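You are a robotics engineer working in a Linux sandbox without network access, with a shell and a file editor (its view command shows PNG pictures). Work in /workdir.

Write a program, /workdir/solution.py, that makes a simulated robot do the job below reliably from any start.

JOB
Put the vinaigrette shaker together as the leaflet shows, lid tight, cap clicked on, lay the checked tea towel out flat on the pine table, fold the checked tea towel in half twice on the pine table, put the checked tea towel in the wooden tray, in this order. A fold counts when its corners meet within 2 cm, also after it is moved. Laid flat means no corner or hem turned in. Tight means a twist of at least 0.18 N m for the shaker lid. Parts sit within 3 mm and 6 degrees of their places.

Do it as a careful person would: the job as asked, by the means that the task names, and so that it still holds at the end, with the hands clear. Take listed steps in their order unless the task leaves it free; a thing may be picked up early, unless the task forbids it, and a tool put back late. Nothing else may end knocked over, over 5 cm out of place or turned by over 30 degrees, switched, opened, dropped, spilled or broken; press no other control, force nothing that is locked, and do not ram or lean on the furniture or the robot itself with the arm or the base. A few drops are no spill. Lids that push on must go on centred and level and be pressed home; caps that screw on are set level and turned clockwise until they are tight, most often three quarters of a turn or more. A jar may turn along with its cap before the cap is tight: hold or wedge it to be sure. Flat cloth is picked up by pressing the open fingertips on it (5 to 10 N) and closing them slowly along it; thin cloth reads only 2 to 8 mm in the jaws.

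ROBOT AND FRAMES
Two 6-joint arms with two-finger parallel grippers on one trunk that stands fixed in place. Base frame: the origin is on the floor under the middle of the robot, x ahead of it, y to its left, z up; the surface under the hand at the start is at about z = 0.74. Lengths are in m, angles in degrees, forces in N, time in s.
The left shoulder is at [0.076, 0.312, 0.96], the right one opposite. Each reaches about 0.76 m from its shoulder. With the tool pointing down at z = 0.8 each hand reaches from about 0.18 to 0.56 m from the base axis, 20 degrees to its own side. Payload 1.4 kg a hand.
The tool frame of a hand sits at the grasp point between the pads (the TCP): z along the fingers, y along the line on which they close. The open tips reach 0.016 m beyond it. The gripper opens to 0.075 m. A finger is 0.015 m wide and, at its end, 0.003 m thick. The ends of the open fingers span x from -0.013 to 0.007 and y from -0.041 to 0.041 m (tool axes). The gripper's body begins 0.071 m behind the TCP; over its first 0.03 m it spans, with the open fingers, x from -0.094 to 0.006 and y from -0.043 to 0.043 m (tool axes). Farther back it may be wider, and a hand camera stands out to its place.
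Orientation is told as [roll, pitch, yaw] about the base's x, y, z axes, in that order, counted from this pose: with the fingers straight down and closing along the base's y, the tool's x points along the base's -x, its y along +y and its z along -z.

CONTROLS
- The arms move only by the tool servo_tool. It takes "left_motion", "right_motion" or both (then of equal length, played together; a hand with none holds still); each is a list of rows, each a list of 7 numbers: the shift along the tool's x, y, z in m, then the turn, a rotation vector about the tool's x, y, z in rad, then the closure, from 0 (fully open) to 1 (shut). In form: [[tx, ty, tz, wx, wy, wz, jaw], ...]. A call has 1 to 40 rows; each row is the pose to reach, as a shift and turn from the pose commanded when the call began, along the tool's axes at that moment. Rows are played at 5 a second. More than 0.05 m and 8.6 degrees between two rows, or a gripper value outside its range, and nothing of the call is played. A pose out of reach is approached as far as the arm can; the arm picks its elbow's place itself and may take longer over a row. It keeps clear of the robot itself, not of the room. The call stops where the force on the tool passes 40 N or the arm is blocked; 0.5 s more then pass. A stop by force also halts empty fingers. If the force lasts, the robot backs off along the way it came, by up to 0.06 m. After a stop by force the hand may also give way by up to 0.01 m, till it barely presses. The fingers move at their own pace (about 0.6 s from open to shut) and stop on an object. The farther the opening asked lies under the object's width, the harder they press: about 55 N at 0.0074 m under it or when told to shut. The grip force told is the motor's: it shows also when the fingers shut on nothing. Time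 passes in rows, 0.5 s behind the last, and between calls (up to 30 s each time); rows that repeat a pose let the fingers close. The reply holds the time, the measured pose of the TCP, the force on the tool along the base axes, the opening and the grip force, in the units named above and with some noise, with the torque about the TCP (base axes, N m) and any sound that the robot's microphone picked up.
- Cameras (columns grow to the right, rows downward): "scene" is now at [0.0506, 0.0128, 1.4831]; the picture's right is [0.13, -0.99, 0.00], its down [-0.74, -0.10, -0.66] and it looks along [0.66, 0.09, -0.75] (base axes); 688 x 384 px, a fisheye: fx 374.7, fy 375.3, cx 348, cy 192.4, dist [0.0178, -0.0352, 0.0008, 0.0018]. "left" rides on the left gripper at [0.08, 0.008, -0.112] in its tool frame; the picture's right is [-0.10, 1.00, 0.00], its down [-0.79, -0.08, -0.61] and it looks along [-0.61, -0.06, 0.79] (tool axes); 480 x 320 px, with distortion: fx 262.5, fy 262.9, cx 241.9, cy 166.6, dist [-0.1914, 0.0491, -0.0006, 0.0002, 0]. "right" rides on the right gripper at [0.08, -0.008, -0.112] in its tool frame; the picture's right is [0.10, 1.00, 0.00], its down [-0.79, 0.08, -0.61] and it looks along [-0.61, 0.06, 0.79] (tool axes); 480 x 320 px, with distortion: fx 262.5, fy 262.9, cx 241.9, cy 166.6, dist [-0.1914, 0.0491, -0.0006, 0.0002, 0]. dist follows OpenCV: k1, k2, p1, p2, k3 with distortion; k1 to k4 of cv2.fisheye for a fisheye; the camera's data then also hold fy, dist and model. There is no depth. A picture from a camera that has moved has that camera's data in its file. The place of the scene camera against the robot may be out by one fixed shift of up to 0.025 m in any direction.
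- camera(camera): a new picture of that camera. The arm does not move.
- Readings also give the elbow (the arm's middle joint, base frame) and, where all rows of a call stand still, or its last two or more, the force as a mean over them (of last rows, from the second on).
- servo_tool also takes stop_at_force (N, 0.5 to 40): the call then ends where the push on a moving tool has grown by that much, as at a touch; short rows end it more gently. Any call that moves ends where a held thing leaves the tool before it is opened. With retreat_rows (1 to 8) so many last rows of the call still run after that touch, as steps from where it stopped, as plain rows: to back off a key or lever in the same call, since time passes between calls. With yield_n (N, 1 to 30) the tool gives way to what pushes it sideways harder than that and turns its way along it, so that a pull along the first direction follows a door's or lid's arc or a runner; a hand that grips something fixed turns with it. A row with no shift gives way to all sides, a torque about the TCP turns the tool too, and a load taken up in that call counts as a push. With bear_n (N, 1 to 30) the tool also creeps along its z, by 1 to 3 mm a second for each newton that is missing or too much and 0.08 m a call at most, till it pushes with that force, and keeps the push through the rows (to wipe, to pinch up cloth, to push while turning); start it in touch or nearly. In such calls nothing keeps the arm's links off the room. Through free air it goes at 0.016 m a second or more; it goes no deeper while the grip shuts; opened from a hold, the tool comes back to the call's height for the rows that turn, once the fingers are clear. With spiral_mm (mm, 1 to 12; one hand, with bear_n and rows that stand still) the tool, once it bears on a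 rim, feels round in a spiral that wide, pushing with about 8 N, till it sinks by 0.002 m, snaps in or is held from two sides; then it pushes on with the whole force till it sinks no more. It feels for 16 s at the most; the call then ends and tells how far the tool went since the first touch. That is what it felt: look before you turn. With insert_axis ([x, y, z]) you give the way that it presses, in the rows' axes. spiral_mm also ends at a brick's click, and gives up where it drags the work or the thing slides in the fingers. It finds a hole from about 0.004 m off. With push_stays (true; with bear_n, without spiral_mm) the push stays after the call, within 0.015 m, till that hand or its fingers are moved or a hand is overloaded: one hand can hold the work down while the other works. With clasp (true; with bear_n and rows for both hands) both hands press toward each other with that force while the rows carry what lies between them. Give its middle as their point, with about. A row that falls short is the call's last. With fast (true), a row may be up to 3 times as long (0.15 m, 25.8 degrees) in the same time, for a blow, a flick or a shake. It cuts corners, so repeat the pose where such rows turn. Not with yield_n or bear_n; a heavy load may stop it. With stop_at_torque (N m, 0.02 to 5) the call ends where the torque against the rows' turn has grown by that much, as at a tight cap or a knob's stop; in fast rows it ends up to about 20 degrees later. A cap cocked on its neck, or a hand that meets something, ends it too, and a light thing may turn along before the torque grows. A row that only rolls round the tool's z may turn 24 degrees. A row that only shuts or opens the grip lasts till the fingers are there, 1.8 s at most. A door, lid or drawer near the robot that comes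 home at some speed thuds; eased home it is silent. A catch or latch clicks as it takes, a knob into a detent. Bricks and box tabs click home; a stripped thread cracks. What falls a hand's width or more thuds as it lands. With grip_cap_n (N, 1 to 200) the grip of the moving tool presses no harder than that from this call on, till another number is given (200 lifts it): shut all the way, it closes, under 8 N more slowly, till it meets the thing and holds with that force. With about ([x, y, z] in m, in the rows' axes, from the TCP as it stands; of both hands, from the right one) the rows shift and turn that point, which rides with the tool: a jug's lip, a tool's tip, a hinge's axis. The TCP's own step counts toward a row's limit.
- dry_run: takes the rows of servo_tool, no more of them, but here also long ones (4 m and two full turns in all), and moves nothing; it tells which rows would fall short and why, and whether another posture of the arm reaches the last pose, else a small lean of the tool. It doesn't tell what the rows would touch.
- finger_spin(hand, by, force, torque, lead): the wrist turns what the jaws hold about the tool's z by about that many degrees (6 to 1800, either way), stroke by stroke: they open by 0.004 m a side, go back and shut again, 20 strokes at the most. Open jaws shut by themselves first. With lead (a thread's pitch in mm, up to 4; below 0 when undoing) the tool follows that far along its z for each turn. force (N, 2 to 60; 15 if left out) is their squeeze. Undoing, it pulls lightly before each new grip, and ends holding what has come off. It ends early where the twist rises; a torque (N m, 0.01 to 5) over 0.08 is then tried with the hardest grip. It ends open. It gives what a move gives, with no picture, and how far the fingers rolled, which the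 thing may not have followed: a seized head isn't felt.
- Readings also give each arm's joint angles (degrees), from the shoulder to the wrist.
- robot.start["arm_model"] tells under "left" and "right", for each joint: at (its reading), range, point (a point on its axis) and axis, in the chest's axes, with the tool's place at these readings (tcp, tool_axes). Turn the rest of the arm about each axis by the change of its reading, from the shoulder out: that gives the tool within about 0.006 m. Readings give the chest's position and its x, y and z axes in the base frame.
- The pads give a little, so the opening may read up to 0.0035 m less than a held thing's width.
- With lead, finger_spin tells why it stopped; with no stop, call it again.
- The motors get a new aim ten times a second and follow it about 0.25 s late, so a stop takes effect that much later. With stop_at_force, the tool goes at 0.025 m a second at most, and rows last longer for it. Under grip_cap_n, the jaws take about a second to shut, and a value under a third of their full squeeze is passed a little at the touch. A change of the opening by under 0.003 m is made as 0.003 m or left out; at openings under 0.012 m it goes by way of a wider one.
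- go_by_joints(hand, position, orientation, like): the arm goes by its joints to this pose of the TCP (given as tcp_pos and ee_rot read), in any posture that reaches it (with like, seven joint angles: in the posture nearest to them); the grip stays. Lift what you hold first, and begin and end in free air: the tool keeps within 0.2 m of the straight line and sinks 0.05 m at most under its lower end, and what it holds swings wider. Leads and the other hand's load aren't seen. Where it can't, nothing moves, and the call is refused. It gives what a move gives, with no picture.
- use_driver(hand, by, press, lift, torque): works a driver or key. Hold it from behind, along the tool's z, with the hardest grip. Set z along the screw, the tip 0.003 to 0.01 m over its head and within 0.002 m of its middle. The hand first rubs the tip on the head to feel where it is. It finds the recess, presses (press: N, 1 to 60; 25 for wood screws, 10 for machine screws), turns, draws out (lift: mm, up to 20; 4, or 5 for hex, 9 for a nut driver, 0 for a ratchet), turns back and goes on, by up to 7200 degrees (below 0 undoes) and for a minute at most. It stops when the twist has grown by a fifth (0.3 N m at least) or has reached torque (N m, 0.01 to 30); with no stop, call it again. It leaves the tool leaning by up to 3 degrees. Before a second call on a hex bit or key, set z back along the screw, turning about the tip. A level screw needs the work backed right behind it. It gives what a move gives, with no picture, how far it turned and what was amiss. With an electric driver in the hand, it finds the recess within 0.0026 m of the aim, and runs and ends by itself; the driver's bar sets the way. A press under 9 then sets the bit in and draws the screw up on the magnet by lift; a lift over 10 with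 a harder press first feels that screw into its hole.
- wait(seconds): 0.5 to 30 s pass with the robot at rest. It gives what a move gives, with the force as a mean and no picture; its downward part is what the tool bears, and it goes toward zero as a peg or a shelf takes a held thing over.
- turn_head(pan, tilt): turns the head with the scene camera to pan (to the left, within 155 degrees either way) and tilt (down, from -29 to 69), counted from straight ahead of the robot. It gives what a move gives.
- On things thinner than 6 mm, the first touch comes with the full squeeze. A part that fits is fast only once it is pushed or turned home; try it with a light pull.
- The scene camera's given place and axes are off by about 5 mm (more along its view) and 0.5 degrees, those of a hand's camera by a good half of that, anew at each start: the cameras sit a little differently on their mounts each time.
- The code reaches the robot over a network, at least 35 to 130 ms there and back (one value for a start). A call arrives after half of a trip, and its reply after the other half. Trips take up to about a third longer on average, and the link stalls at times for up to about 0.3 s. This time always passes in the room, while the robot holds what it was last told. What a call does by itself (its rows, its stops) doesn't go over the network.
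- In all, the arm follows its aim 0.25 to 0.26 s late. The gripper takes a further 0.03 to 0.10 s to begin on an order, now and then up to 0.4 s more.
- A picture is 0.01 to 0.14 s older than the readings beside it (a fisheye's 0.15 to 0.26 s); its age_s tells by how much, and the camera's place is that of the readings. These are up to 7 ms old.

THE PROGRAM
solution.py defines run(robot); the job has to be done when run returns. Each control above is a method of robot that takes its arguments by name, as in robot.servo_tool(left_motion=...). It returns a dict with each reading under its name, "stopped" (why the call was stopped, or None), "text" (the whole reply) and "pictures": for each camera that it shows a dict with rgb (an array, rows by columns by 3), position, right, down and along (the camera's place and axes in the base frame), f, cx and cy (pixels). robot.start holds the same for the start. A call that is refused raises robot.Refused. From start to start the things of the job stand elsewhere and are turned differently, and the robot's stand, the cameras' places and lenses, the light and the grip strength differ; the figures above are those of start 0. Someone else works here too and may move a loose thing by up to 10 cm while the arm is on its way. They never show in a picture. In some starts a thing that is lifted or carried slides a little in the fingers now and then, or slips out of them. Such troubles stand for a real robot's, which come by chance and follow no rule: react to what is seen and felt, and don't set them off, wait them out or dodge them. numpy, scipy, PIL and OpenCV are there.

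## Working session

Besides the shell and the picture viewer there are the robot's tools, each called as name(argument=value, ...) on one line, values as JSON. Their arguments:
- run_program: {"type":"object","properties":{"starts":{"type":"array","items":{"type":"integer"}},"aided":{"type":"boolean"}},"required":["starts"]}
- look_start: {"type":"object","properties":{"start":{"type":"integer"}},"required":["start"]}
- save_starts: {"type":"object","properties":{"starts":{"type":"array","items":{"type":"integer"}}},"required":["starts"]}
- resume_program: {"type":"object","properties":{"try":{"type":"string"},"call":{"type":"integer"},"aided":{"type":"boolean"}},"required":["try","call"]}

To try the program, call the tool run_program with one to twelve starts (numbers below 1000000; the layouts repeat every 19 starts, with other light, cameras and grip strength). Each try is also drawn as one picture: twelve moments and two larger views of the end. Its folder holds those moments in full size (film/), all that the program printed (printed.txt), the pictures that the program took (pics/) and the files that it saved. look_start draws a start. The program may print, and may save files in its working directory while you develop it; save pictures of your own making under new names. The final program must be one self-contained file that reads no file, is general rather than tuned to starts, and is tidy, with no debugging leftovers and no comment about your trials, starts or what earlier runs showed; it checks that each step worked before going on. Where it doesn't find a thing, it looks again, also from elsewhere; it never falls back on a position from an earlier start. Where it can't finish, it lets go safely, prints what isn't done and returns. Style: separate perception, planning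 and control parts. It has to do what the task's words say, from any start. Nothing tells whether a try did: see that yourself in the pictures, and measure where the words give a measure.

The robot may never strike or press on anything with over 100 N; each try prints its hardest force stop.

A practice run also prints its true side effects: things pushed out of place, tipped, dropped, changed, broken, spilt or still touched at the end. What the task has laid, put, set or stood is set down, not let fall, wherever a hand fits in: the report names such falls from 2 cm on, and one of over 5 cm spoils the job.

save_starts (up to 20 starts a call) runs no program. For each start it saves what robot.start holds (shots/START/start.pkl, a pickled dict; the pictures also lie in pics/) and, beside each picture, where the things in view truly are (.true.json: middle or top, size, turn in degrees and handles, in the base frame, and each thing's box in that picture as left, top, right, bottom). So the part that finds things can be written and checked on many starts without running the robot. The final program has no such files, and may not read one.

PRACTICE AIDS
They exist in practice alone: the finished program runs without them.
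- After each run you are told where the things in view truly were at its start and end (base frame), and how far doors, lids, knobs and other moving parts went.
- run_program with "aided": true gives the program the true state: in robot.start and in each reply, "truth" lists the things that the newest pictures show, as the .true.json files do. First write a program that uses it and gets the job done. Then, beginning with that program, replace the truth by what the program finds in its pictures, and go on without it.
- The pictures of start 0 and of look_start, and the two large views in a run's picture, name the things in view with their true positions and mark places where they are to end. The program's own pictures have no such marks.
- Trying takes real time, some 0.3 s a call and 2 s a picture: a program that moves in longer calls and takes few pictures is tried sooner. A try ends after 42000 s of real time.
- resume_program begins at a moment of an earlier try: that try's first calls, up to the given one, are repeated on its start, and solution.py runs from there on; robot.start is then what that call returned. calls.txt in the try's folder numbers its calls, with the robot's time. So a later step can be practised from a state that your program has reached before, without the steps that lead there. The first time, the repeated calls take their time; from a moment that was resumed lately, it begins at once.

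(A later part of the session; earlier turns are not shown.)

View /workdir/view/a.png

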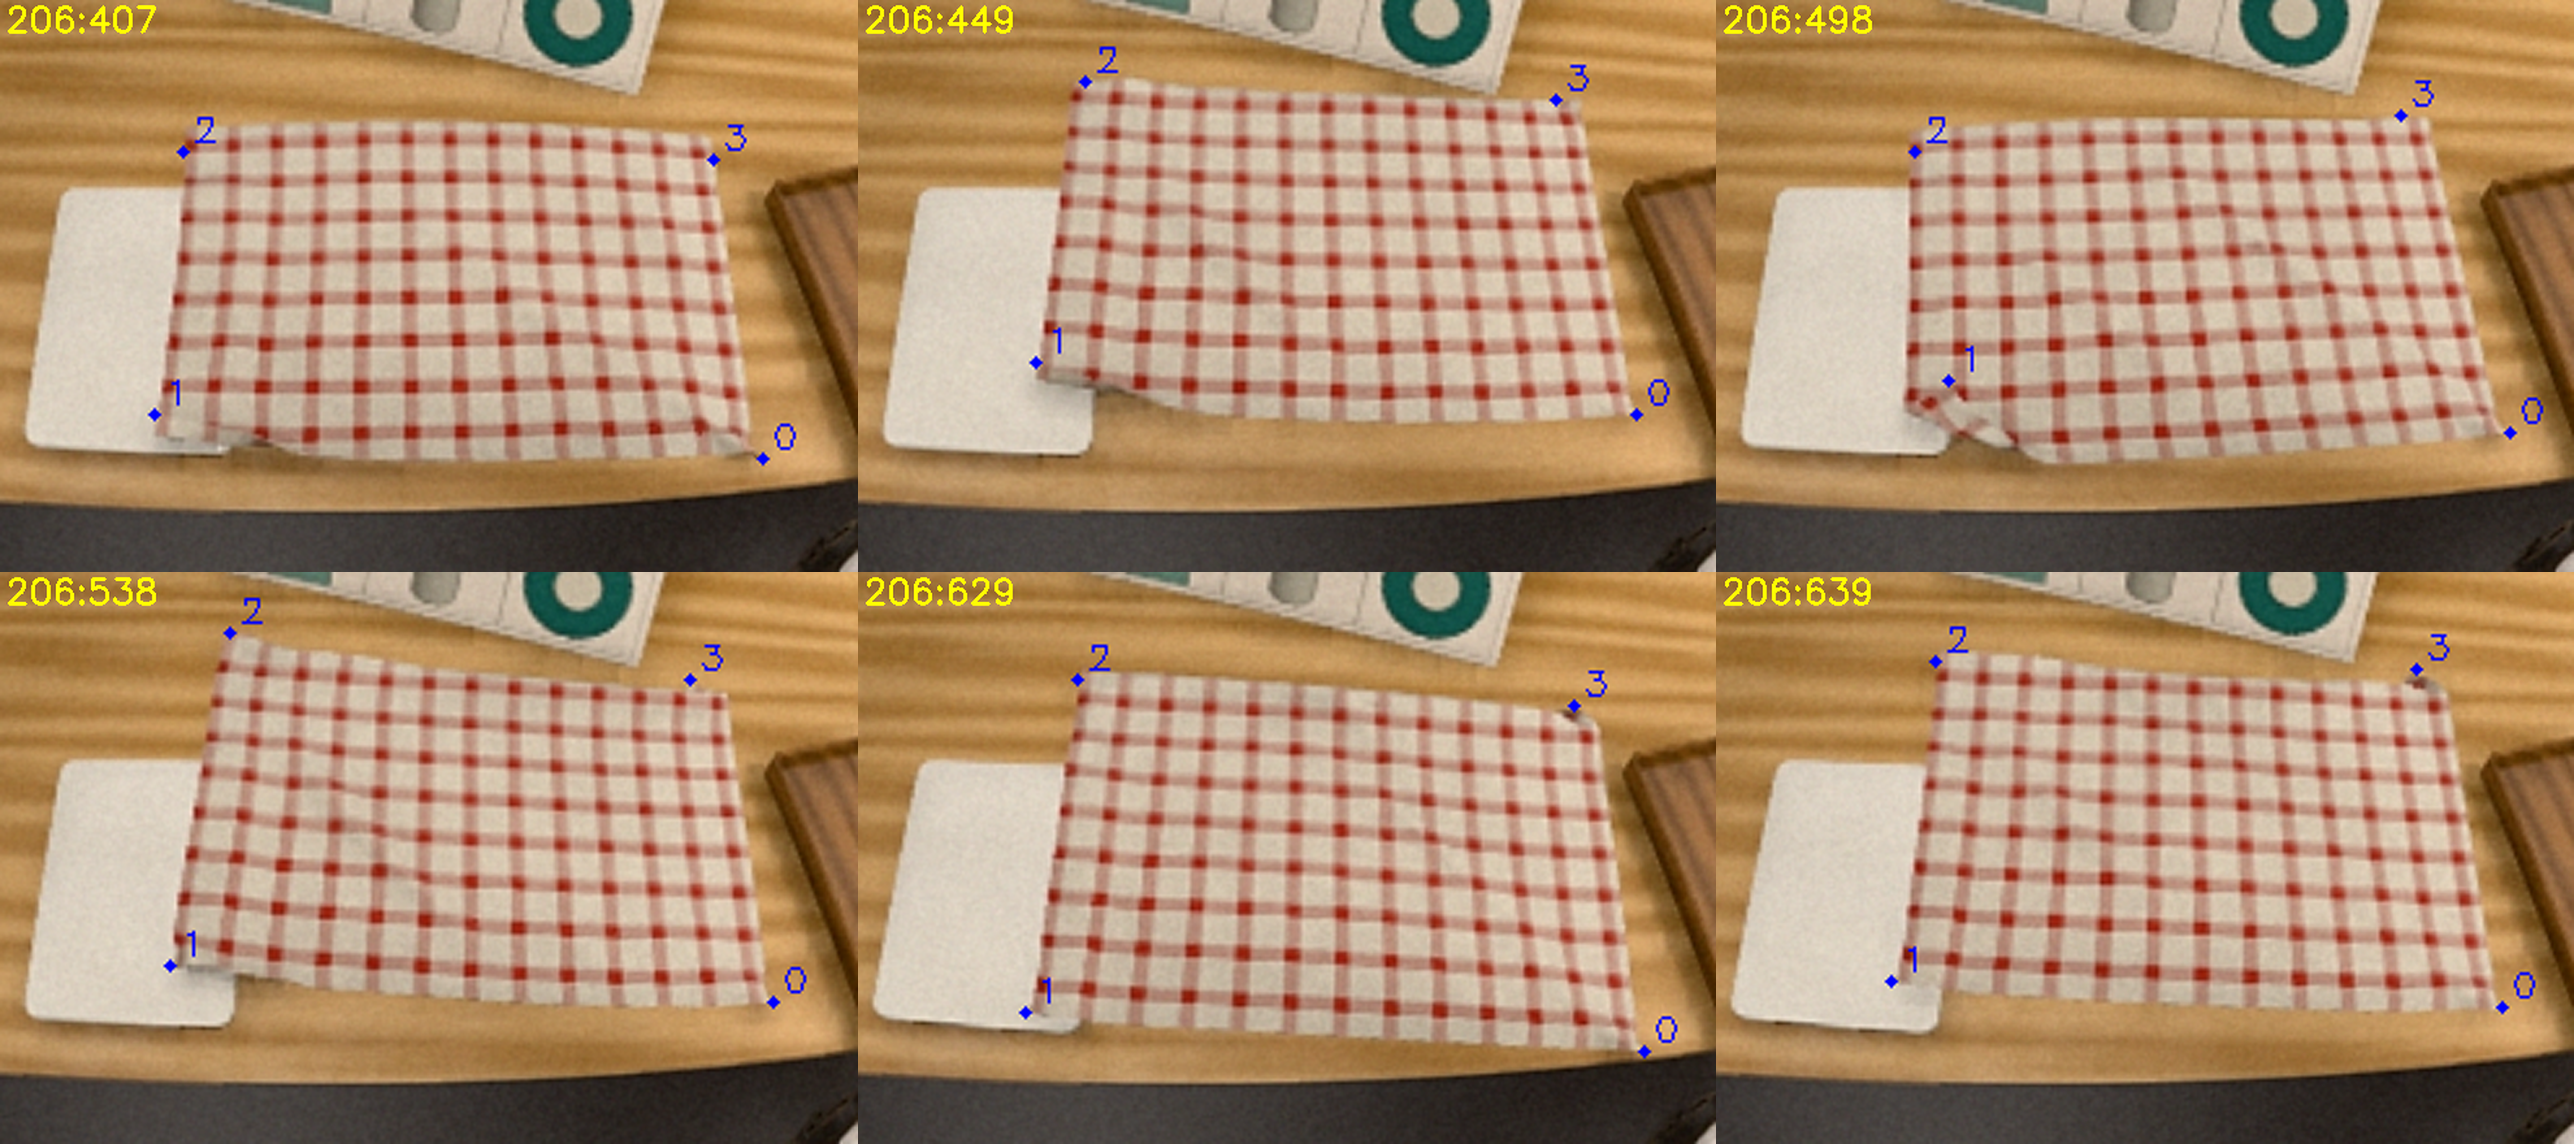

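View /workdir/view/b.png

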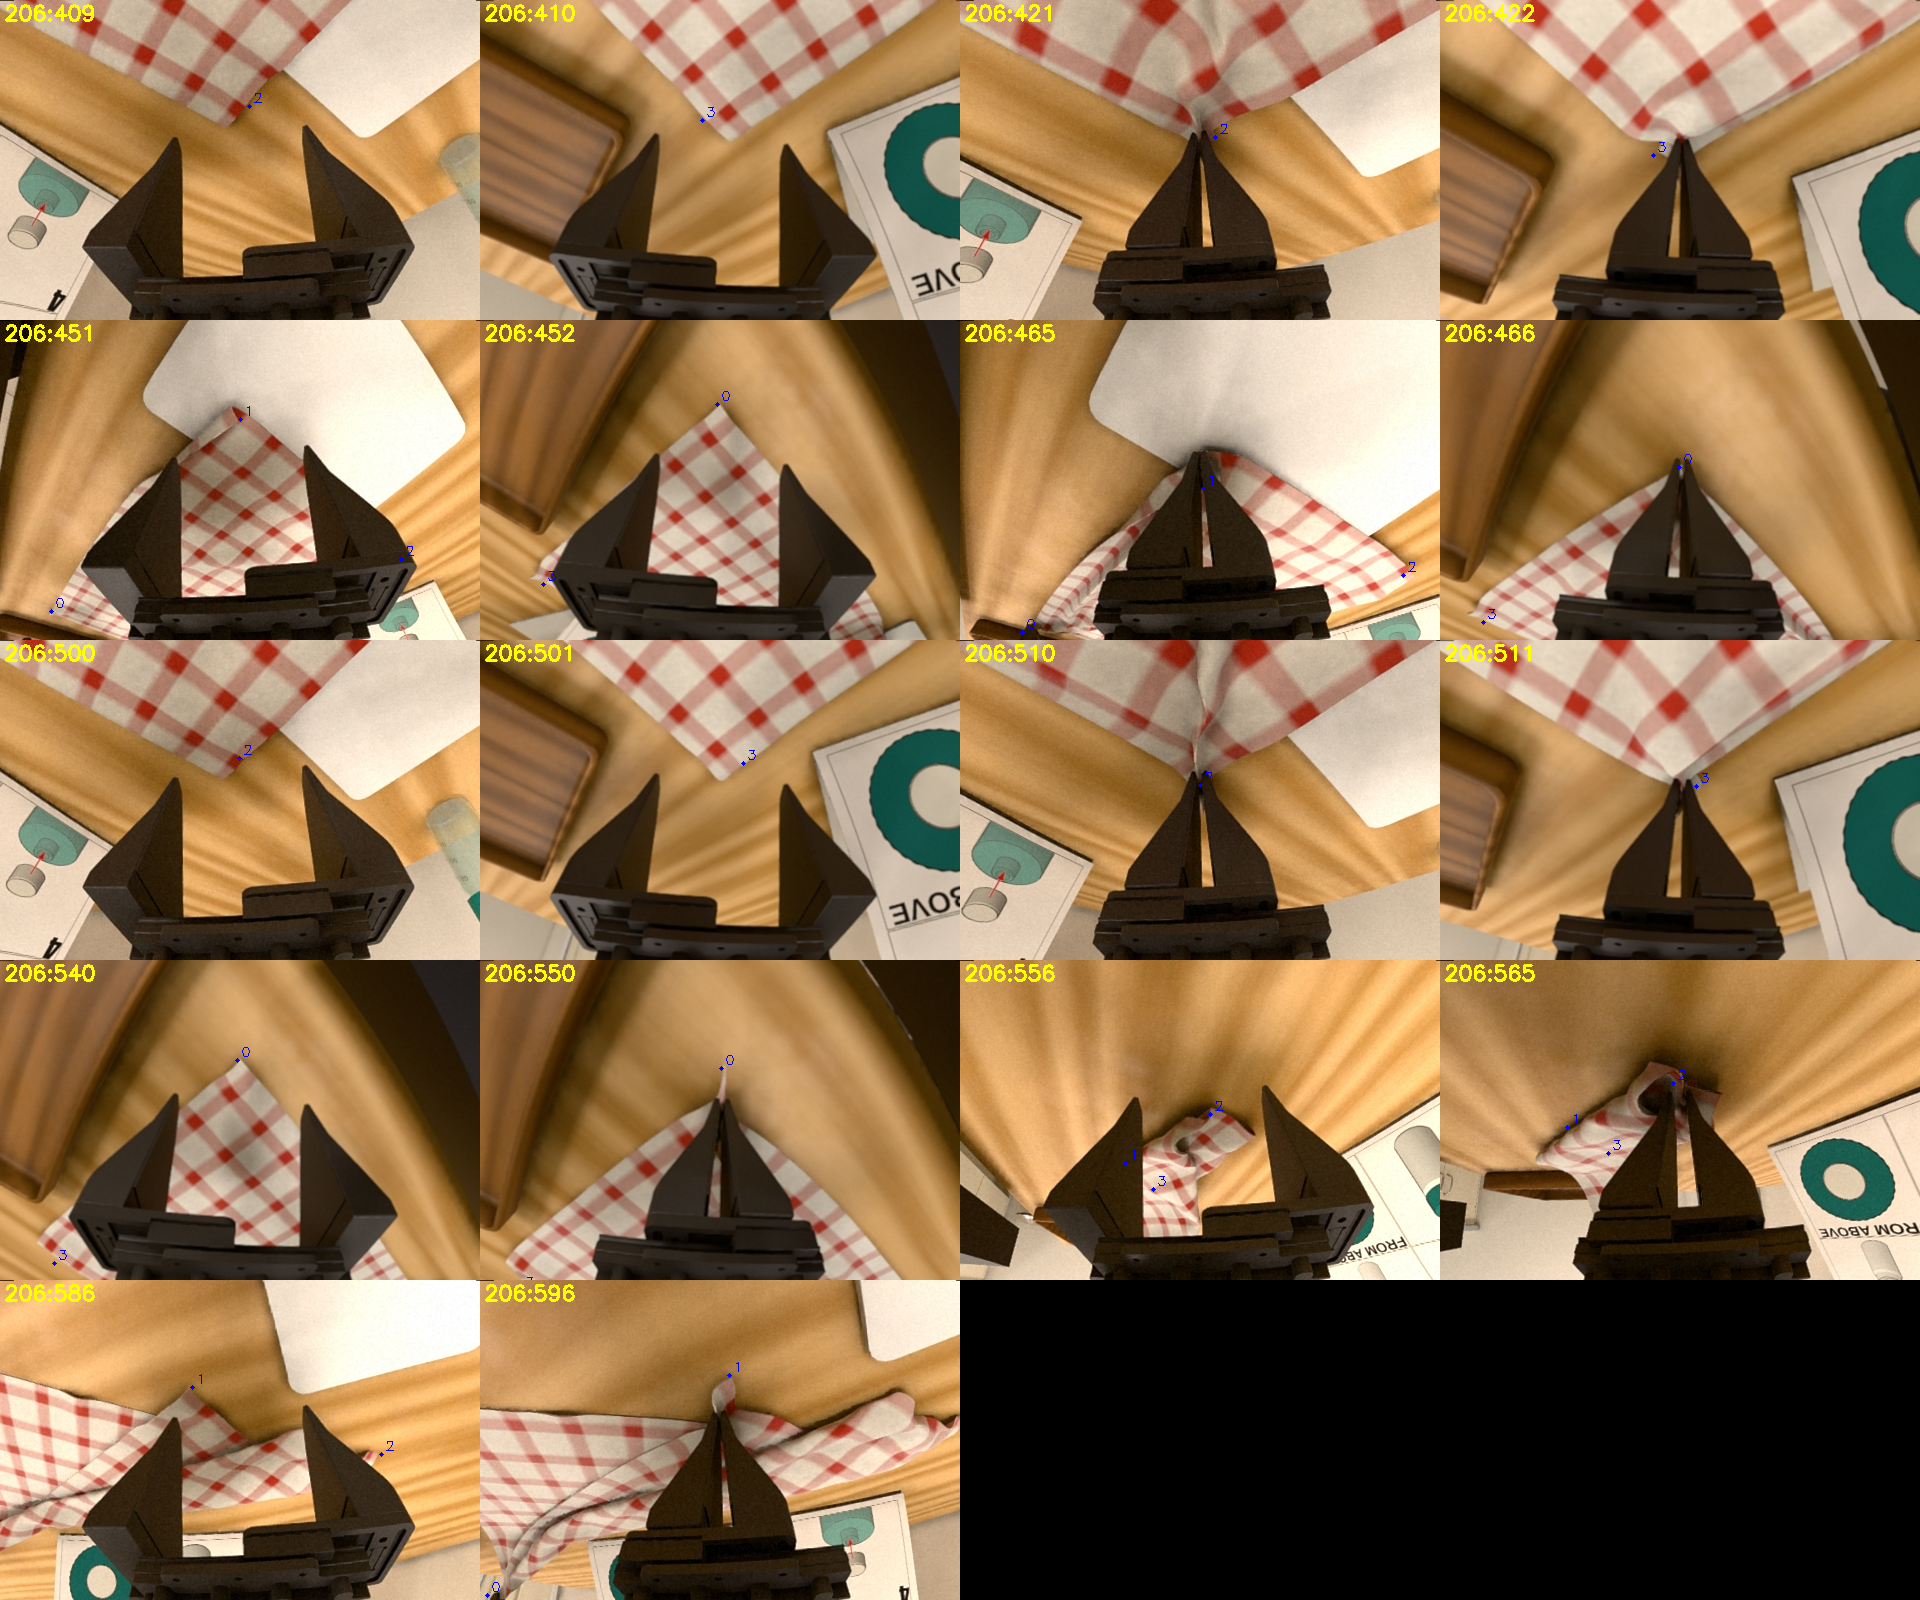

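```bash
cd /workdir/dev && cat a2.py | head -30; cat > a3.py <<'E'
from env import *
import re
for run in sys.argv[1:]:
  for d in sorted(glob.glob(f'/workdir/runs/{run}_*')):
    r=d.split('/')[-1]
    try: L=load_log(r)
    except Exception as e: continue
    tr=open(d+'/trace.txt').read()
    for m in re.finditer(r'\[(\d+)\] flat \d+',tr):
        n=int(m[1]); v=[v for v in L['views'] if v.fisheye and v.call<=n][-1]
        if r==r: 
            k=[k for k in L['marks'] if k.startswith('laid')] if 'marks' in L else L.keys()
            print(r,n,list(L.keys()),k[:3] if isinstance(k,list) else k); sys.exit()
E
python3 a3.py 137; grep -n "def mark" -A14 dbg.py; grep -n "def load_log" -A14 dbg.py env.py; cat v9.py | head -20
```

```text
import re,glob,sys,numpy as np
for f in sorted(g for p in sys.argv[1:] for g in glob.glob(f'../runs/{p}*/trace.txt')):
    out=[f.split('/')[2]]
    for l in open(f):
        w=l.split()
        if len(w)<2: continue
        if w[1]=='laid':
            o=float(w[4]); c=np.array([float(x) for x in re.findall(r'-?\d\.\d*',l.split('top')[1])[1:]]).reshape(4,3)
            sd=np.linalg.norm(c-np.roll(c,-1,0),axis=1); df=np.round((np.array([.495,.35,.495,.35])-sd)*1000).astype(int)
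            out.append(f"<{w[0][1:-1]}: {o} {df.max()}>")
        elif w[1]=='pass': out.append(w[3][0]+('A' if w[2]=='1' else 'B')+(w[4] if len(w)>4 else ''))
        elif w[1]=='patted': out.append('p')
        elif w[1]=='shown': out.append('show')
        elif w[1]=='hang' and out[-1]=='show': out.append('lay')
        elif w[1]=='TROUBLE': out.append('T')
        elif w[1]=='flat': out.append('FLAT')
    print(' '.join(out)[:1200],'\n')
137_start207 384 ['calls', 'views', 'lines', 'states', 'data'] dict_keys(['calls', 'views', 'lines', 'states', 'data'])
101:def mark(name,job): checkpoint(name,job.rig,(job.layout,PARTS[0],{a.name:g for a,g in job.grips.items()},job.phase,list(LAYERS)))
102-def resume(robot,cls):
103-    rig,(layout,parts,*extra)=restore(robot,BLOBS[min(BLOBS,key=lambda t:abs(t-robot.start['time']))]); PARTS[0]=parts; job=cls(rig,layout,parts.values())
104-    if extra and isinstance(extra[0],dict): job.grips={getattr(rig,n):g for n,g in extra[0].items()}
105-    if len(extra)>2: job.phase=extra[1]; LAYERS[:]=extra[2]
106-    return job
107-def other(job,cls): x=cls(job.rig,job.layout,PARTS[0].values()); x.phase=job.phase; return x
108-RNG=np.random.default_rng(1)
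109-def pick(*a): return a[RNG.integers(len(a))]
110-def terse(*a): return str(a).replace(',','').replace("'",'')[1:-1]
111-LAYERS=[0,1,2,3]
112-def set_layers():
113-    c=C(); o=np.argsort(c[:,0]); near=o[:2][np.argsort(c[o[:2],1])]; far=o[2:][np.argsort(c[o[2:],1])]; LAYERS[:]=far[0],far[1],near[1],near[0]; keep('layers',list(LAYERS))
114-def fold_truth(way,half=False):
115-    c=C()[LAYERS]; c=np.c_[c@np.array([heading(way),heading(way+90)]).T,c[:,2]-TABLE]
dbg.py:62:def load_log(name, views=True):
dbg.py-63-    import glob
dbg.py-64-    log = unplain(pickle.load(open(f'/workdir/runs/{name}/log.pkl', 'rb')))
dbg.py-65-    for f in sorted(glob.glob(f'/workdir/runs/{name}/views*.pkl')) * views: log['views'] += unplain(pickle.load(open(f, 'rb')))
dbg.py-66-    return log
dbg.py-67-
dbg.py-68-TNAMES = {'shaker': 'shaker lid', 'bottle with the strainer': 'strainer insert', 'bottle': 'vinaigrette shaker', 'strainer': 'strainer insert', 'lid': 'shaker lid', 'cap': 'spout cap'}
dbg.py-69-def verdict(part):
dbg.py-70-    t = TRUTH.get(TNAMES[part.kind.name])
dbg.py-71-    return '' if not t else f"err {(((part.at(0.122) if part.kind is SHAKER else part.at(0.119) if part.kind is OPEN_SHAKER else part.middle) - t['centre']) * 1000).round(1)} t{part.tilt:.0f}/{t['tilt']}"
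dbg.py-72-def truths(*names):
dbg.py-73-    return ' '.join(f"{n}{TRUTH[TNAMES[n]]['centre']}t{TRUTH[TNAMES[n]]['tilt']}y{TRUTH[TNAMES[n]]['yaw']:.0f}" for n in names or list(TNAMES)[2:] if TNAMES[n] in TRUTH)
dbg.py-74-KINDS = {k.name: k for k in (BOTTLE, STRAINER, LID, CAP, SHAKER, OPEN_SHAKER)}
dbg.py-75-def towel_truth(corner=None):
dbg.py-76-    t = TRUTH.get('checked tea towel')
from env import *
import sys
def mark(v):
    im=np.ascontiguousarray(v.rgb).copy(); t=v.truth.get('checked tea towel')
    for k,c in enumerate(t['own_corners'] if t else []):
        p=v.project(np.array(c)).astype(int); cv2.circle(im,tuple(map(int,p)),2,(0,0,255),-1); cv2.putText(im,str(k),(int(p[0])+4,int(p[1])-4),0,0.45,(0,0,255),1)
    return im
if __name__=='__main__':
    ims=[]
    for a in sys.argv[1].split(','):
        r,lo,hi=a.split(':'); L=load_log(r); vs=[v for v in L['views'] if int(lo)<=v.call<=int(hi) and (not v.fisheye or len(sys.argv)>4)]; print([v.call for v in vs])
        ims+=[mark(v)[50:370,150:630] if v.fisheye else mark(v) for v in vs]
    show(ims,int(sys.argv[2]),float(sys.argv[3]))
```

```bash
cd /workdir/dev && grep -n "def checkpoint" -A12 dbg.py; grep -n "def restore" -A12 dbg.py; cat > a3.py <<'E'
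from env import *
import re
def layout_of(L):
    k=[k for k in L['states'] if k.startswith('laid')][0]
    import zlib,base64
    b=L['states'][k]
    return b
L=load_log('137_start207'); b=layout_of(L); print(type(b), str(b)[:100])
E
python3 a3.py; grep -n "states" *.py | head
```

```text
45:def checkpoint(name, rig, extra=None):
46-    LOG['states'][name] = (ncall(), pickle.dumps(plain((rig.arms, rig.scene_error, extra)))); trace('checkpoint', name)
47-def restore(robot, blob):
48-    n, s = pickle.loads(zlib.decompress(base64.b64decode(blob))); CALL0[0] = LOG['call0'] = n
49-    rig = object.__new__(Rig); rig.robot = robot; rig.sounds = []; rig.time = 0
50-    rig.arms, rig.scene_error, extra = unplain(pickle.loads(s)); rig.left, rig.right = rig.arms; RIG[0] = rig
51-    return rig, extra
52-def save_log(robot):
53-    open('trace.txt', 'w').write('\n'.join(LOG['lines']) + '\n')
54-    views, LOG['views'] = LOG['views'], []
55-    for k in range(0, len(views), 40): pickle.dump(plain(views[k:k + 40]), open(f'views{k // 40:03}.pkl', 'wb'))
56-    pickle.dump(plain(LOG), open('log.pkl', 'wb')); print('real', round(time.time() - robot.t0), 'calls', ncall())
57-def debug_run(robot, body):
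47:def restore(robot, blob):
48-    n, s = pickle.loads(zlib.decompress(base64.b64decode(blob))); CALL0[0] = LOG['call0'] = n
49-    rig = object.__new__(Rig); rig.robot = robot; rig.sounds = []; rig.time = 0
50-    rig.arms, rig.scene_error, extra = unplain(pickle.loads(s)); rig.left, rig.right = rig.arms; RIG[0] = rig
51-    return rig, extra
52-def save_log(robot):
53-    open('trace.txt', 'w').write('\n'.join(LOG['lines']) + '\n')
54-    views, LOG['views'] = LOG['views'], []
55-    for k in range(0, len(views), 40): pickle.dump(plain(views[k:k + 40]), open(f'views{k // 40:03}.pkl', 'wb'))
56-    pickle.dump(plain(LOG), open('log.pkl', 'wb')); print('real', round(time.time() - robot.t0), 'calls', ncall())
57-def debug_run(robot, body):
58-    robot = Spy(robot)
59-    try: body(robot)
<class 'tuple'> (280, b'\x80\x04\x95+\xc8\x01\x00\x00\x00\x00\x00\x8c\x01@\x94\x8c\x03Arm\x94}\x94(\x8c\x04name\x94\
a3.py:4:    k=[k for k in L['states'] if k.startswith('laid')][0]
a3.py:6:    b=L['states'][k]
a9.py:19:            arms=unplain(pickle.loads(L['states'][l.split()[-1]][1]))[0]
build.py:14:                run, name = item.split(':'); run = glob.glob(f'/workdir/runs/{run}*')[0]; log = pickle.load(open(f'{run}/log.pkl', 'rb')); st = log['states'][name]
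c4.py:1:"""c4.py RUN : top views of nearly flat states"""
d2.py:7:    for name,(n,blob) in L['states'].items():
d3.py:1:"""collect folded states (scene views with parked arms) into /tmp/folded.pkl"""
d3.py:9:    if not L['states']: continue
d3.py:10:    layout=unplain(pickle.loads(list(L['states'].values())[-1][1]))[2][0]
d5.py:3:    r=d.split('/')[-1]; rig=FakeRig(r,'insert_strainer'); layout,parts=rig.extra; n=rig.L['states']['insert_strainer'][0]
```

```bash
cd /workdir/dev && cat > a3.py <<'E'
from env import *
import re
out=[]
for run in sys.argv[1:]:
  for d in sorted(glob.glob(f'/workdir/runs/{run}_*')):
    r=d.split('/')[-1]
    try: L=load_log(r)
    except Exception as e: continue
    ks=[k for k in L['states'] if k.startswith('laid')]
    if not ks: continue
    layout=unplain(pickle.loads(L['states'][ks[0]][1]))[2][0]
    act='start'
    for l in open(d+'/trace.txt'):
        w=l.split()
        if len(w)<2: continue
        if w[1]=='pass': act=w[3][0]+('A' if w[2]=='1' else 'B')
        elif w[1]=='shown': act='o'+('B' if w[2]=='1' else 'A')+'?'
        elif w[1]=='hang' and act.endswith('?'): act=act[:-1]
        elif w[1]=='patted': act='p'
        elif w[1]=='TROUBLE': act+='T'
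        elif w[1]=='laid':
            n=int(w[0][1:-1]); v=[v for v in L['views'] if v.fisheye and v.call<=n][-1]
            cl=Cloth(v,layout); rec=dict(r=r,n=n,act=act,open=float(w[4])); act='d'
            if len(cl.top.points)>=60:
                s=Sheet(cl,0); c=np.array(v.truth['checked tea towel']['own_corners'])
                rec.update(size=s.size,phase=s.phase,middle=s.middle,rim=s.rim,c=np.array([[*(s.weave.spot(p)-s.middle),p[2]-TABLE] for p in c]),rag=s.raggedness(),sides=s.sides(),true=c)
            out.append(rec)
pickle.dump(out,open('/tmp/laid.pkl','wb'))
for o in out:
    if o['open']>=0.985 and 'size' in o: print(o['r'],o['n'],mm(o['size']),mm(o['phase']),mm(o['middle']%0.04))
E
python3 a3.py 134 135 136 137
```

```text
135_start175 224 [359, 499] [15, 25] [34, 34]
136_start191 436 [359, 500] [14, 25] [34, 35]
136_start191 686 [358, 500] [15, 24] [34, 35]
136_start192 441 [358, 497] [26, 25] [5, 33]
136_start192 464 [358, 497] [26, 25] [5, 33]
136_start192 815 [358, 497] [15, 25] [34, 33]
136_start204 768 [359, 500] [15, 35] [34, 5]
137_start207 384 [359, 498] [27, 24] [6, 33]
137_start209 552 [358, 501] [26, 24] [5, 35]
137_start210 673 [361, 501] [14, 24] [35, 35]
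137_start211 449 [361, 503] [26, 24] [6, 36]
137_start212 484 [358, 500] [15, 24] [34, 34]
137_start213 455 [360, 501] [25, 25] [5, 36]
137_start217 416 [360, 501] [26, 24] [6, 35]
137_start217 439 [359, 501] [26, 25] [6, 35]
```

```bash
cd /workdir/dev && cat > a4.py <<'E'
from env import *
out=pickle.load(open('/tmp/laid.pkl','rb')); H=np.array([.1795,.25]); last=None
for o in out:
    if o['r']!=last: print('==',o['r']); last=o['r']
    if 'size' not in o:
        if o['act']!='start': print(f"  {o['n']} {o['act']} {o['open']}")
        continue
    sh=[]
    for ax in (0,1):
        cand=[wrap(p-o['middle'][ax],.04)+k*.04 for p in (.0055,-.0055) for k in (-1,0,1)]
        h=o['size'][ax]/2
        def cost(m):
            lo,hi=(-h)-(m-H[ax]),(m+H[ax])-h
            tc=np.minimum(abs(abs(o['c'][:,ax]-m)-H[ax]+.003),.012).sum()
            return min(abs(lo),abs(hi))+3*max(-lo-.003,-hi-.003,0)+.3*tc
        sh.append(min(cand,key=cost))
    c=o['c'].copy(); c[:,:2]-=sh; s=''
    for name,sg in (('NR',(-1,-1)),('NL',(-1,1)),('FL',(1,1)),('FR',(1,-1))):
        k=np.argmax(c[:,:2]@(np.array(sg)/H)); d=mm((H-.003)-c[k,:2]*sg); z=mm(c[k,2])
        s+=f" {name}"+(f"({d[0]},{d[1]},z{z})" if max(d)>9 else '.')
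    h=o['size']/2; e=mm([H[0]-h[0]-sh[0],H[0]-h[0]+sh[0],H[1]-h[1]+sh[1],H[1]-h[1]-sh[1]])
    print(f"  {o['n']} {o['act']} {o['open']}{s} "+' '.join(f'{n}{v}' for n,v in zip(('near','far','left','right'),e) if v>8))
E
python3 a4.py | awk '/== 13[67]/{p=1} p'
```

```text
== 136_start190
  292 startT 0.16
  373 oB 0.92 NR(51,76,z10) NL. FL. FR. right9
  406 aA 0.96 NR. NL. FL. FR. 
  430 p 0.97 NR. NL. FL. FR. 
== 136_start191
  304 startT 0.17
  377 oB 0.94 NR. NL. FL. FR. 
  413 aA 0.97 NR. NL. FL. FR. 
  436 p 1.0 NR. NL. FL. FR. 
  546 dTTTT 0.5
  624 oB 0.9 NR(29,-5,z4) NL. FL. FR. near39
  663 aA 0.98 NR. NL. FL(-2,14,z11) FR. 
  686 p 0.99 NR. NL. FL. FR. 
  798 dTTTT 0.5
== 136_start192
  332 startTT 0.16
  403 oB 0.91 NR(39,126,z5) NL. FL. FR. right13
  441 bA 0.99 NR. NL. FL. FR. 
  464 p 1.0 NR. NL. FL. FR. 
  559 dTT 0.48
  610 oB? 0.24
  654 oB? 0.4
  749 oB 0.92 NR(12,-17,z7) NL(-5,19,z8) FL. FR. 
  784 aA 0.98 NR. NL. FL. FR. 
  794 d 0.98 NR. NL. FL. FR. 
  815 p 0.99 NR. NL. FL. FR. 
  843 aBT 0.19
== 136_start193
  343 oB 0.97 NR. NL(18,-4,z14) FL. FR(9,10,z21) 
  366 p 0.98 NR. NL(22,3,z12) FL. FR. 
  400 aA 0.93 NR. NL(21,0,z13) FL. FR(11,26,z1) 
  435 aB 0.81 NR(36,14,z12) NL(19,12,z12) FL(19,-1,z11) FR(14,25,z1) near53 left16
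  486 bA 0.91 NR. NL(12,4,z19) FL(3,18,z22) FR(8,31,z1) 
  524 bB 0.93 NR(20,-2,z6) NL(12,-4,z9) FL. FR. near14
  556 aA 0.93 NR. NL. FL. FR(30,31,z1) 
  587 aB 0.84 NR(3,31,z5) NL(32,15,z17) FL(27,-3,z16) FR(3,13,z1) near38 left31
  660 oB 0.9 NR. NL. FL(26,-3,z9) FR(41,-2,z1) far9
  690 bA 0.88 NR. NL. FL(12,10,z18) FR(55,24,z1) far30
  723 aB 0.97 NR. NL. FL. FR. 
  746 p 0.98 NR. NL. FL. FR. 
== 136_start194
  312 startT 0.17
  391 oB 0.96 NR. NL. FL. FR. 
  415 p 0.98 NR. NL. FL. FR. 
  532 dTTTT 0.49
  584 oB? 0.6
  662 oB 0.94 NR. NL. FL. FR(25,-5,z1) 
  695 aA 0.91 NR. NL. FL(10,1,z1) FR(45,-1,z7) far22
  728 aB 0.83 NR(-34,24,z20) NL(41,-3,z12) FL(35,-2,z1) FR(72,-6,z1) far56
  760 aA 0.95 NR. NL. FL. FR(56,-2,z1) 
  784 p 0.96 NR. NL. FL. FR(32,-5,z1) 
  818 aB 0.92 NR. NL. FL(24,-5,z6) FR(30,-10,z1) far19
== 136_start197
  311 oB 0.56
  406 oB 0.77 NR. NL(106,53,z8) FL(46,4,z7) FR. near54 left40
  454 oB? 0.43
  546 oB 0.82 NR. NL. FL. FR(38,100,z6) near11 right55
  579 bA 0.81 NR(6,45,z30) NL(10,7,z15) FL(-6,25,z11) FR(37,87,z2) far26 right33
  613 bB 0.88 NR(6,58,z27) NL. FL. FR(24,94,z5) right38
  645 bA 0.84 NR(10,52,z30) NL. FL(-4,28,z9) FR(28,94,z4) far26 right33
  678 bB 0.88 NR(12,57,z24) NL. FL. FR(15,65,z11) right45
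  709 bA 0.82 NR(-1,79,z1) NL. FL. FR(43,67,z19) right78
  747 bB 0.8 NR. NL(10,80,z1) FL(-6,78,z8) FR(67,1,z14) left84
== 136_start199
  120 startTTTT 0.17
  164 oB? 0.36
  274 oB 0.89 NR. NL. FL(33,1,z1) FR(14,23,z7) 
  322 bA 0.86 NR. NL. FL(31,4,z5) FR(11,26,z3) far25
  375 aB 0.88 NR. NL(-7,13,z1) FL(24,3,z1) FR(58,0,z1) far17
  410 aA 0.85 NR. NL. FL(0,30,z1) FR(10,44,z2) far32
  445 aB 0.91 NR. NL. FL(25,3,z1) FR(64,5,z1) far14
  455 d 0.9 NR. NL. FL(26,0,z1) FR(66,3,z1) far18
  492 aB 0.89 NR. NL. FL(25,2,z1) FR(63,4,z1) far16
  524 aA 0.83 NR. NL. FL(24,1,z5) FR(13,39,z5) far40
  603 oB 0.74 NR(-1,13,z3) NL(37,44,z11) FL(61,10,z6) FR(19,-3,z1) near26 left66
  699 oB 0.87 NR(20,15,z1) NL(17,7,z2) FL. FR(17,-2,z1) near37
  731 aA 0.89 NR. NL. FL. FR(30,15,z1) far11
== 136_start200
  380 oB 0.97 NR. NL. FL. FR. 
  390 d 0.98 NR. NL. FL. FR. 
  412 p 0.98 NR. NL. FL. FR. 
  547 dT 0.24
  595 oB? 0.51
  674 oB 0.88 NR. NL(71,-1,z3) FL(41,2,z1) FR. near9
  708 bA 0.91 NR. NL. FL(18,19,z11) FR. far14
  741 aB 0.9 NR. NL(-1,29,z1) FL(44,10,z1) FR. 
  774 aA 0.78 NR. NL(84,24,z3) FL(39,38,z1) FR(-2,12,z7) far23 left46
== 136_start201
  356 oB 0.93 NR. NL(41,34,z1) FL. FR. near10
  404 bAT 0.24
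  412 dT 0.24
  420 dT 0.24
  428 dT 0.24
  436 dT 0.24
  444 dT 0.24
  452 dT 0.24
  460 dT 0.24
  468 dT 0.24
  476 dT 0.24
  484 dT 0.24
  492 dT 0.24
  500 dT 0.24
  508 dT 0.24
  516 dT 0.24
  524 dT 0.24
  532 dT 0.24
  540 dT 0.24
  548 dT 0.24
  556 dT 0.24
  564 dT 0.24
  572 dT 0.24
  580 dT 0.24
  588 dT 0.24
  596 dT 0.24
  604 dT 0.24
  612 dT 0.24
  620 dT 0.24
  628 dT 0.24
  634 dT 0.24
  681 oB? 0.29
  757 oA?T 0.57
  810 oA? 0.43
  857 oB? 0.72 NR. NL(4,18,z9) FL(90,-18,z11) FR(134,9,z10) far75
  903 oB? 0.42
== 136_start203
  197 startTTTT 0.16
  269 oB 0.53
  348 oB 0.9 NR. NL. FL(-21,19,z57) FR. 
  407 bA 0.88 NR. NL(53,17,z14) FL. FR. left15
  448 aB 0.88 NR(-5,11,z11) NL. FL(53,2,z10) FR. 
  487 bB 0.65
  573 oA 0.7
  655 oB 0.66
  734 oB 0.79 NR(26,32,z1) NL(66,-7,z1) FL. FR(-3,10,z6) near23 right31
  781 oB? 0.46
== 136_start204
  329 oA 0.83
  372 oB? 0.37
  453 oB 0.87 NR(27,66,z11) NL(-15,12,z15) FL. FR. 
  486 aA 0.9 NR(-5,19,z9) NL. FL(1,18,z1) FR. right10
  517 bB 0.81 NR(41,41,z27) NL(28,9,z2) FL. FR. near39
  549 bA 0.92 NR(6,21,z27) NL. FL(6,14,z1) FR. right10
  589 aB 0.94 NR(5,21,z23) NL. FL. FR. 
  612 p 0.96 NR(-6,11,z7) NL. FL. FR. 
  627 dTTT 0.96 NR(-6,11,z7) NL. FL. FR. 
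  665 aA 0.92 NR. NL. FL(3,24,z1) FR(14,-9,z15) 
  670 dT 0.92 NR. NL. FL(3,24,z1) FR(13,-9,z15) 
  702 bA 0.95 NR. NL. FL(-3,16,z2) FR. 
  712 d 0.97 NR. NL. FL. FR. 
  745 aB 0.97 NR. NL. FL. FR. 
  768 p 0.99 NR. NL. FL. FR. 
  931 dT 0.26
== 136_start205
  325 oB 0.88 NR(33,7,z1) NL. FL. FR(24,128,z1) right38
  357 bA 0.91 NR(8,28,z1) NL. FL. FR(-3,46,z1) right32
  392 aB 0.93 NR(-3,29,z1) NL. FL. FR(2,68,z4) right29
  433 aB 0.91 NR(-1,22,z1) NL. FL. FR(-1,56,z1) right28
  471 bA 0.93 NR(20,2,z1) NL. FL. FR(2,56,z1) right29
  503 bB 0.8 NR(38,20,z24) NL(14,30,z1) FL. FR(2,58,z1) near56 right29
  541 bAT 0.31
  585 oB? 0.43
  639 oA? 0.38
  684 oB? 0.7
  738 oA? 0.37
  807 oB 0.91 NR. NL. FL(20,22,z23) FR(61,6,z2) 
== 137_start206
  407 oB 0.87 NR. NL(28,-2,z23) FL(58,-6,z1) FR(58,-7,z1) far34
  449 aA 0.9 NR. NL(18,-1,z28) FL(33,10,z1) FR(27,18,z1) far35
  498 aB 0.89 NR. NL(65,33,z17) FL(56,1,z1) FR(26,22,z2) far33
  538 aA 0.89 NR. NL. FL. FR(30,37,z6) far37
  629 oB 0.92 NR(23,-3,z9) NL(23,-5,z13) FL. FR(2,29,z23) near10
  639 d 0.9 NR. NL. FL(35,-6,z1) FR(24,32,z20) far32
== 137_start207
  359 oB 0.98 NR. NL. FL. FR. 
  384 p 0.99 NR. NL. FL. FR. 
  522 dT 0.27
  565 oB? 0.25
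  610 oB? 0.31
== 137_start208
  207 startTTTT 0.16
  288 oB 0.77
  369 oB 0.84
  461 oB 0.7
  541 oA? 0.39
  637 oB 0.71 NR(11,-5,z13) NL(147,82,z1) FL(47,-2,z8) FR. near71
== 137_start209
  357 oB 0.9 NR(15,34,z1) NL. FL. FR(55,11,z1) right30
  411 bA 0.96 NR. NL. FL. FR(26,5,z1) 
  434 p 0.98 NR. NL. FL. FR(30,4,z1) 
  487 aB 0.93 NR. NL. FL(55,7,z1) FR(33,1,z1) far20
  529 aB 0.98 NR. NL. FL. FR(17,3,z1) 
  552 p 0.99 NR. NL. FL. FR. 
  688 dT 0.27
== 137_start210
  569 startTTTTT 0.17
  650 oB 0.97 NR. NL. FL. FR. 
  673 p 0.99 NR. NL. FL. FR. 
== 137_start211
  297 dT 0.16
  384 oB 0.84 NR(63,-7,z12) NL. FL. FR(5,34,z6) near33 right28
  425 bA 0.97 NR. NL. FL. FR. 
  449 p 0.99 NR. NL. FL. FR. 
  690 dTT 0.26
== 137_start212
  349 oB 0.95 NR. NL(10,-2,z16) FL. FR(65,38,z1) 
  393 aB 0.95 NR. NL(5,13,z23) FL(20,-2,z1) FR(16,4,z7) 
  415 p 0.96 NR. NL(13,4,z15) FL(27,-2,z1) FR(12,2,z5) 
  462 aA 0.97 NR. NL. FL. FR(18,7,z19) 
  484 p 0.99 NR. NL. FL. FR. 
  554 aB 0.96 NR. NL. FL. FR(41,27,z1) 
  578 p 0.97 NR. NL. FL. FR(30,23,z1) 
  588 d 0.97 NR. NL. FL. FR(31,23,z1) 
  612 p 0.96 NR. NL. FL. FR(31,23,z1) 
  711 oA 0.88 NR. NL. FL(18,19,z29) FR(60,-13,z20) far31
== 137_start213
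  376 oA 0.97 NR(18,-4,z1) NL. FL. FR. 
  387 d 0.97 NR(18,-4,z1) NL. FL. FR. 
  431 aA 0.98 NR. NL. FL. FR. 
  455 p 0.99 NR. NL. FL. FR. 
== 137_start214
  414 startTTT 0.16
  471 oA? 0.43
  518 dT 0.24
  566 oB? 0.27
  647 oB 0.93 NR. NL(33,27,z1) FL. FR. 
== 137_start215
  341 oA? 0.38
  393 oB? 0.24
  443 oA? 0.27
  527 oB 0.82 NR. NL(76,15,z12) FL(34,169,z6) FR. left60
  575 bB 0.74 NR(16,-5,z3) NL(75,22,z4) FL(47,167,z16) FR. near42 left56
  659 oB 0.94 NR. NL(50,-2,z21) FL. FR. 
== 137_start216
  297 oA? 0.35
  397 oB 0.96 NR. NL(-1,11,z25) FL. FR. 
  421 p 0.98 NR. NL. FL. FR. 
== 137_start217
  374 oB 0.8 NR(51,57,z3) NL. FL. FR(3,69,z1) right71
  416 bA 0.99 NR. NL. FL. FR. 
  439 pT 0.99 NR. NL. FL. FR. 
  610 dT 0.28
```

```bash
cd /workdir/dev && grep -n "def spy" -A6 dbg.py; grep -h " hang \| carry " ../runs/137_start206/trace.txt | sed -n 10,40p | cut -c1-230; cat > a5.py <<'E'
from env import *
import re,subprocess
res={}
for l in subprocess.run('python3 a4.py',shell=True,capture_output=True,text=True).stdout.splitlines():
    if l.startswith('=='): r=l[3:]
    else: res.setdefault(r,[]).append((int(l.split()[0]),l))
rows=[]
for run in sys.argv[1:]:
  for d in sorted(glob.glob(f'/workdir/runs/{run}_*')):
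    r=d.split('/')[-1]; L=load_log(r,False); ks=[k for k in L['states'] if k.startswith('laid')]
    layout=unplain(pickle.loads(L['states'][ks[0]][1]))[2][0]; pl=plan_spread(layout); dp=pl.centre[0]+room_beyond(layout,pl)
    for l in open(d+'/trace.txt'):
        w=l.split()
        if len(w)>1 and w[1]=='hang':
            n=int(w[0][1:-1]); c=np.array([float(x) for x in re.findall(r'-?\d\.\d*',l.split('top')[1])[1:13]]).reshape(4,3); c=c[np.argsort(c[:,2])]
            lo,hi=c[:2][np.argsort(c[:2,1])],c[2:][np.argsort(c[2:,1])]
            after=next((x for m,x in res[r] if m>n),'')
            rows.append((hi[0,0]>0.4,f"{r[9:]}:{n} run {mm(dp-pl.centre[0]-.175+.012)} hi x{mm(hi[:,0])} z{mm(hi[:,2]-TABLE)} lo x{mm(lo[:,0])} z{mm(lo[:,2]-TABLE)} len {mm(norm(lo[0]-lo[1]))}{after}"))
for _,s in sorted(rows): print(s.replace(',',''))
E
python3 a5.py 136 137 | grep -v "^19[7]\|^20[1358]"
```

```text
93:def spy(name,*arms):
94-    for a in arms or [None]: RIG[0].look(a)
95-    trace(name,mm(C()-(0,0,TABLE)),[(mm(a.pose.to_base(TIPS)-a.target.to_base(TIPS)),near_truth(a.pose.to_base(TIPS),0.08)) for a in arms if a])
96-def sides():
97-    c=C(); return 'sides',mm(norm(c-np.roll(c,-1,0))),'diag',mm(norm(c[:2]-c[2:])),'open',TRUTH.get('checked tea towel',{}).get('lies_open'),'top',TRUTH.get('checked tea towel',{}).get('top_z')
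98-def uv(way):
99-    c=C(); k=np.argmax(c[:,2]); return 'uv',mm((c-c[k])@np.array([heading(way),heading(way+90)]).T),'z',mm(c[:,2]-TABLE),'max',mm(norm(c[:,None]-c).max())
[352] carry 0.252 [(27, 27, -77, 0), (42, 42, -95, 0)]
[353] carry 0.267 [(28, 28, -77, 0), (43, 43, -95, 0)]
[354] carry 0.283 [(28, 28, -77, 0), (43, 43, -95, 0)]
[355] carry 0.299 [(28, 28, -77, 0), (44, 44, -95, 0)]
[356] carry 0.316 [(29, 29, -77, 0), (45, 45, -95, 0)]
[357] carry 0.334 [(29, 29, -77, 0), (46, 46, -95, 0)]
[359] carry 0.309 [(29, 9, -77, 0), (45, 6, -95, 0)]
[378] carry 0.177 [(12, 12, -77, 0), (3, 3, 21, 0)]
[379] carry 0.18 [(47, 47, -32, 0), (34, 34, 43, 0)]
[380] carry 0.227 [(47, 47, -32, 0), (34, 34, 43, 0)]
[381] carry 0.243 [(46, 46, -32, 0), (34, 34, 43, 0)]
[382] carry 0.26 [(45, 45, -32, 0), (34, 34, 43, 0)]
[383] carry 0.276 [(45, 45, -32, 0), (34, 34, 43, 0)]
[384] carry 0.291 [(44, 44, -32, 0), (34, 34, 43, 0)]
[386] carry 0.262 [(42, 37, -32, 0), (34, 34, 43, 0)]
[390] carry 0.258 [(35, 35, -32, 0), (33, 33, 43, 0)]
[391] carry 0.247 [(46, 46, -32, 0), (34, 34, 43, 0)]
[392] carry 0.262 [(45, 45, -32, 0), (34, 34, 43, 0)]
[393] carry 0.277 [(45, 45, -32, 0), (34, 34, 43, 0)]
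[395] carry 0.262 [(53, 53, -32, 0), (43, 43, 43, 0)]
[397] hang [[546, -375, 377], [555, 97, 355], [574, 82, 28], [600, -399, 75]] []
[397] carry 0.173 [(48, 21, -32, 0), (39, 27, 43, 0)]
[422] carry 0.252 [(18, 18, 48, 0), (2, 2, -47, 0)]
[423] carry 0.252 [(28, 28, 43, 0), (42, 42, -46, 0)]
[424] carry 0.292 [(29, 29, 43, 0), (42, 42, -46, 0)]
[425] carry 0.305 [(29, 29, 43, 0), (42, 42, -46, 0)]
[427] carry 0.3 [(33, 33, 43, 0), (39, 35, -46, 0)]
[431] carry 0.303 [(31, 31, 43, 0), (34, 34, -46, 0)]
[432] carry 0.287 [(29, 28, 43, 0), (42, 42, -46, 0)]
[433] carry 0.301 [(29, 29, 43, 0), (42, 42, -46, 0)]
[434] carry 0.313 [(29, 29, 43, 0), (42, 42, -46, 0)]Traceback (most recent call last):
  File "/workdir/dev/a5.py", line 15, in <module>
    n=int(w[0][1:-1]); c=np.array([float(x) for x in re.findall(r'-?\d\.\d*',l.split('top')[1])[1:13]]).reshape(4,3); c=c[np.argsort(c[:,2])]
                                                                             ~~~~~~~~~~~~~~^^^
IndexError: list index out of range
```

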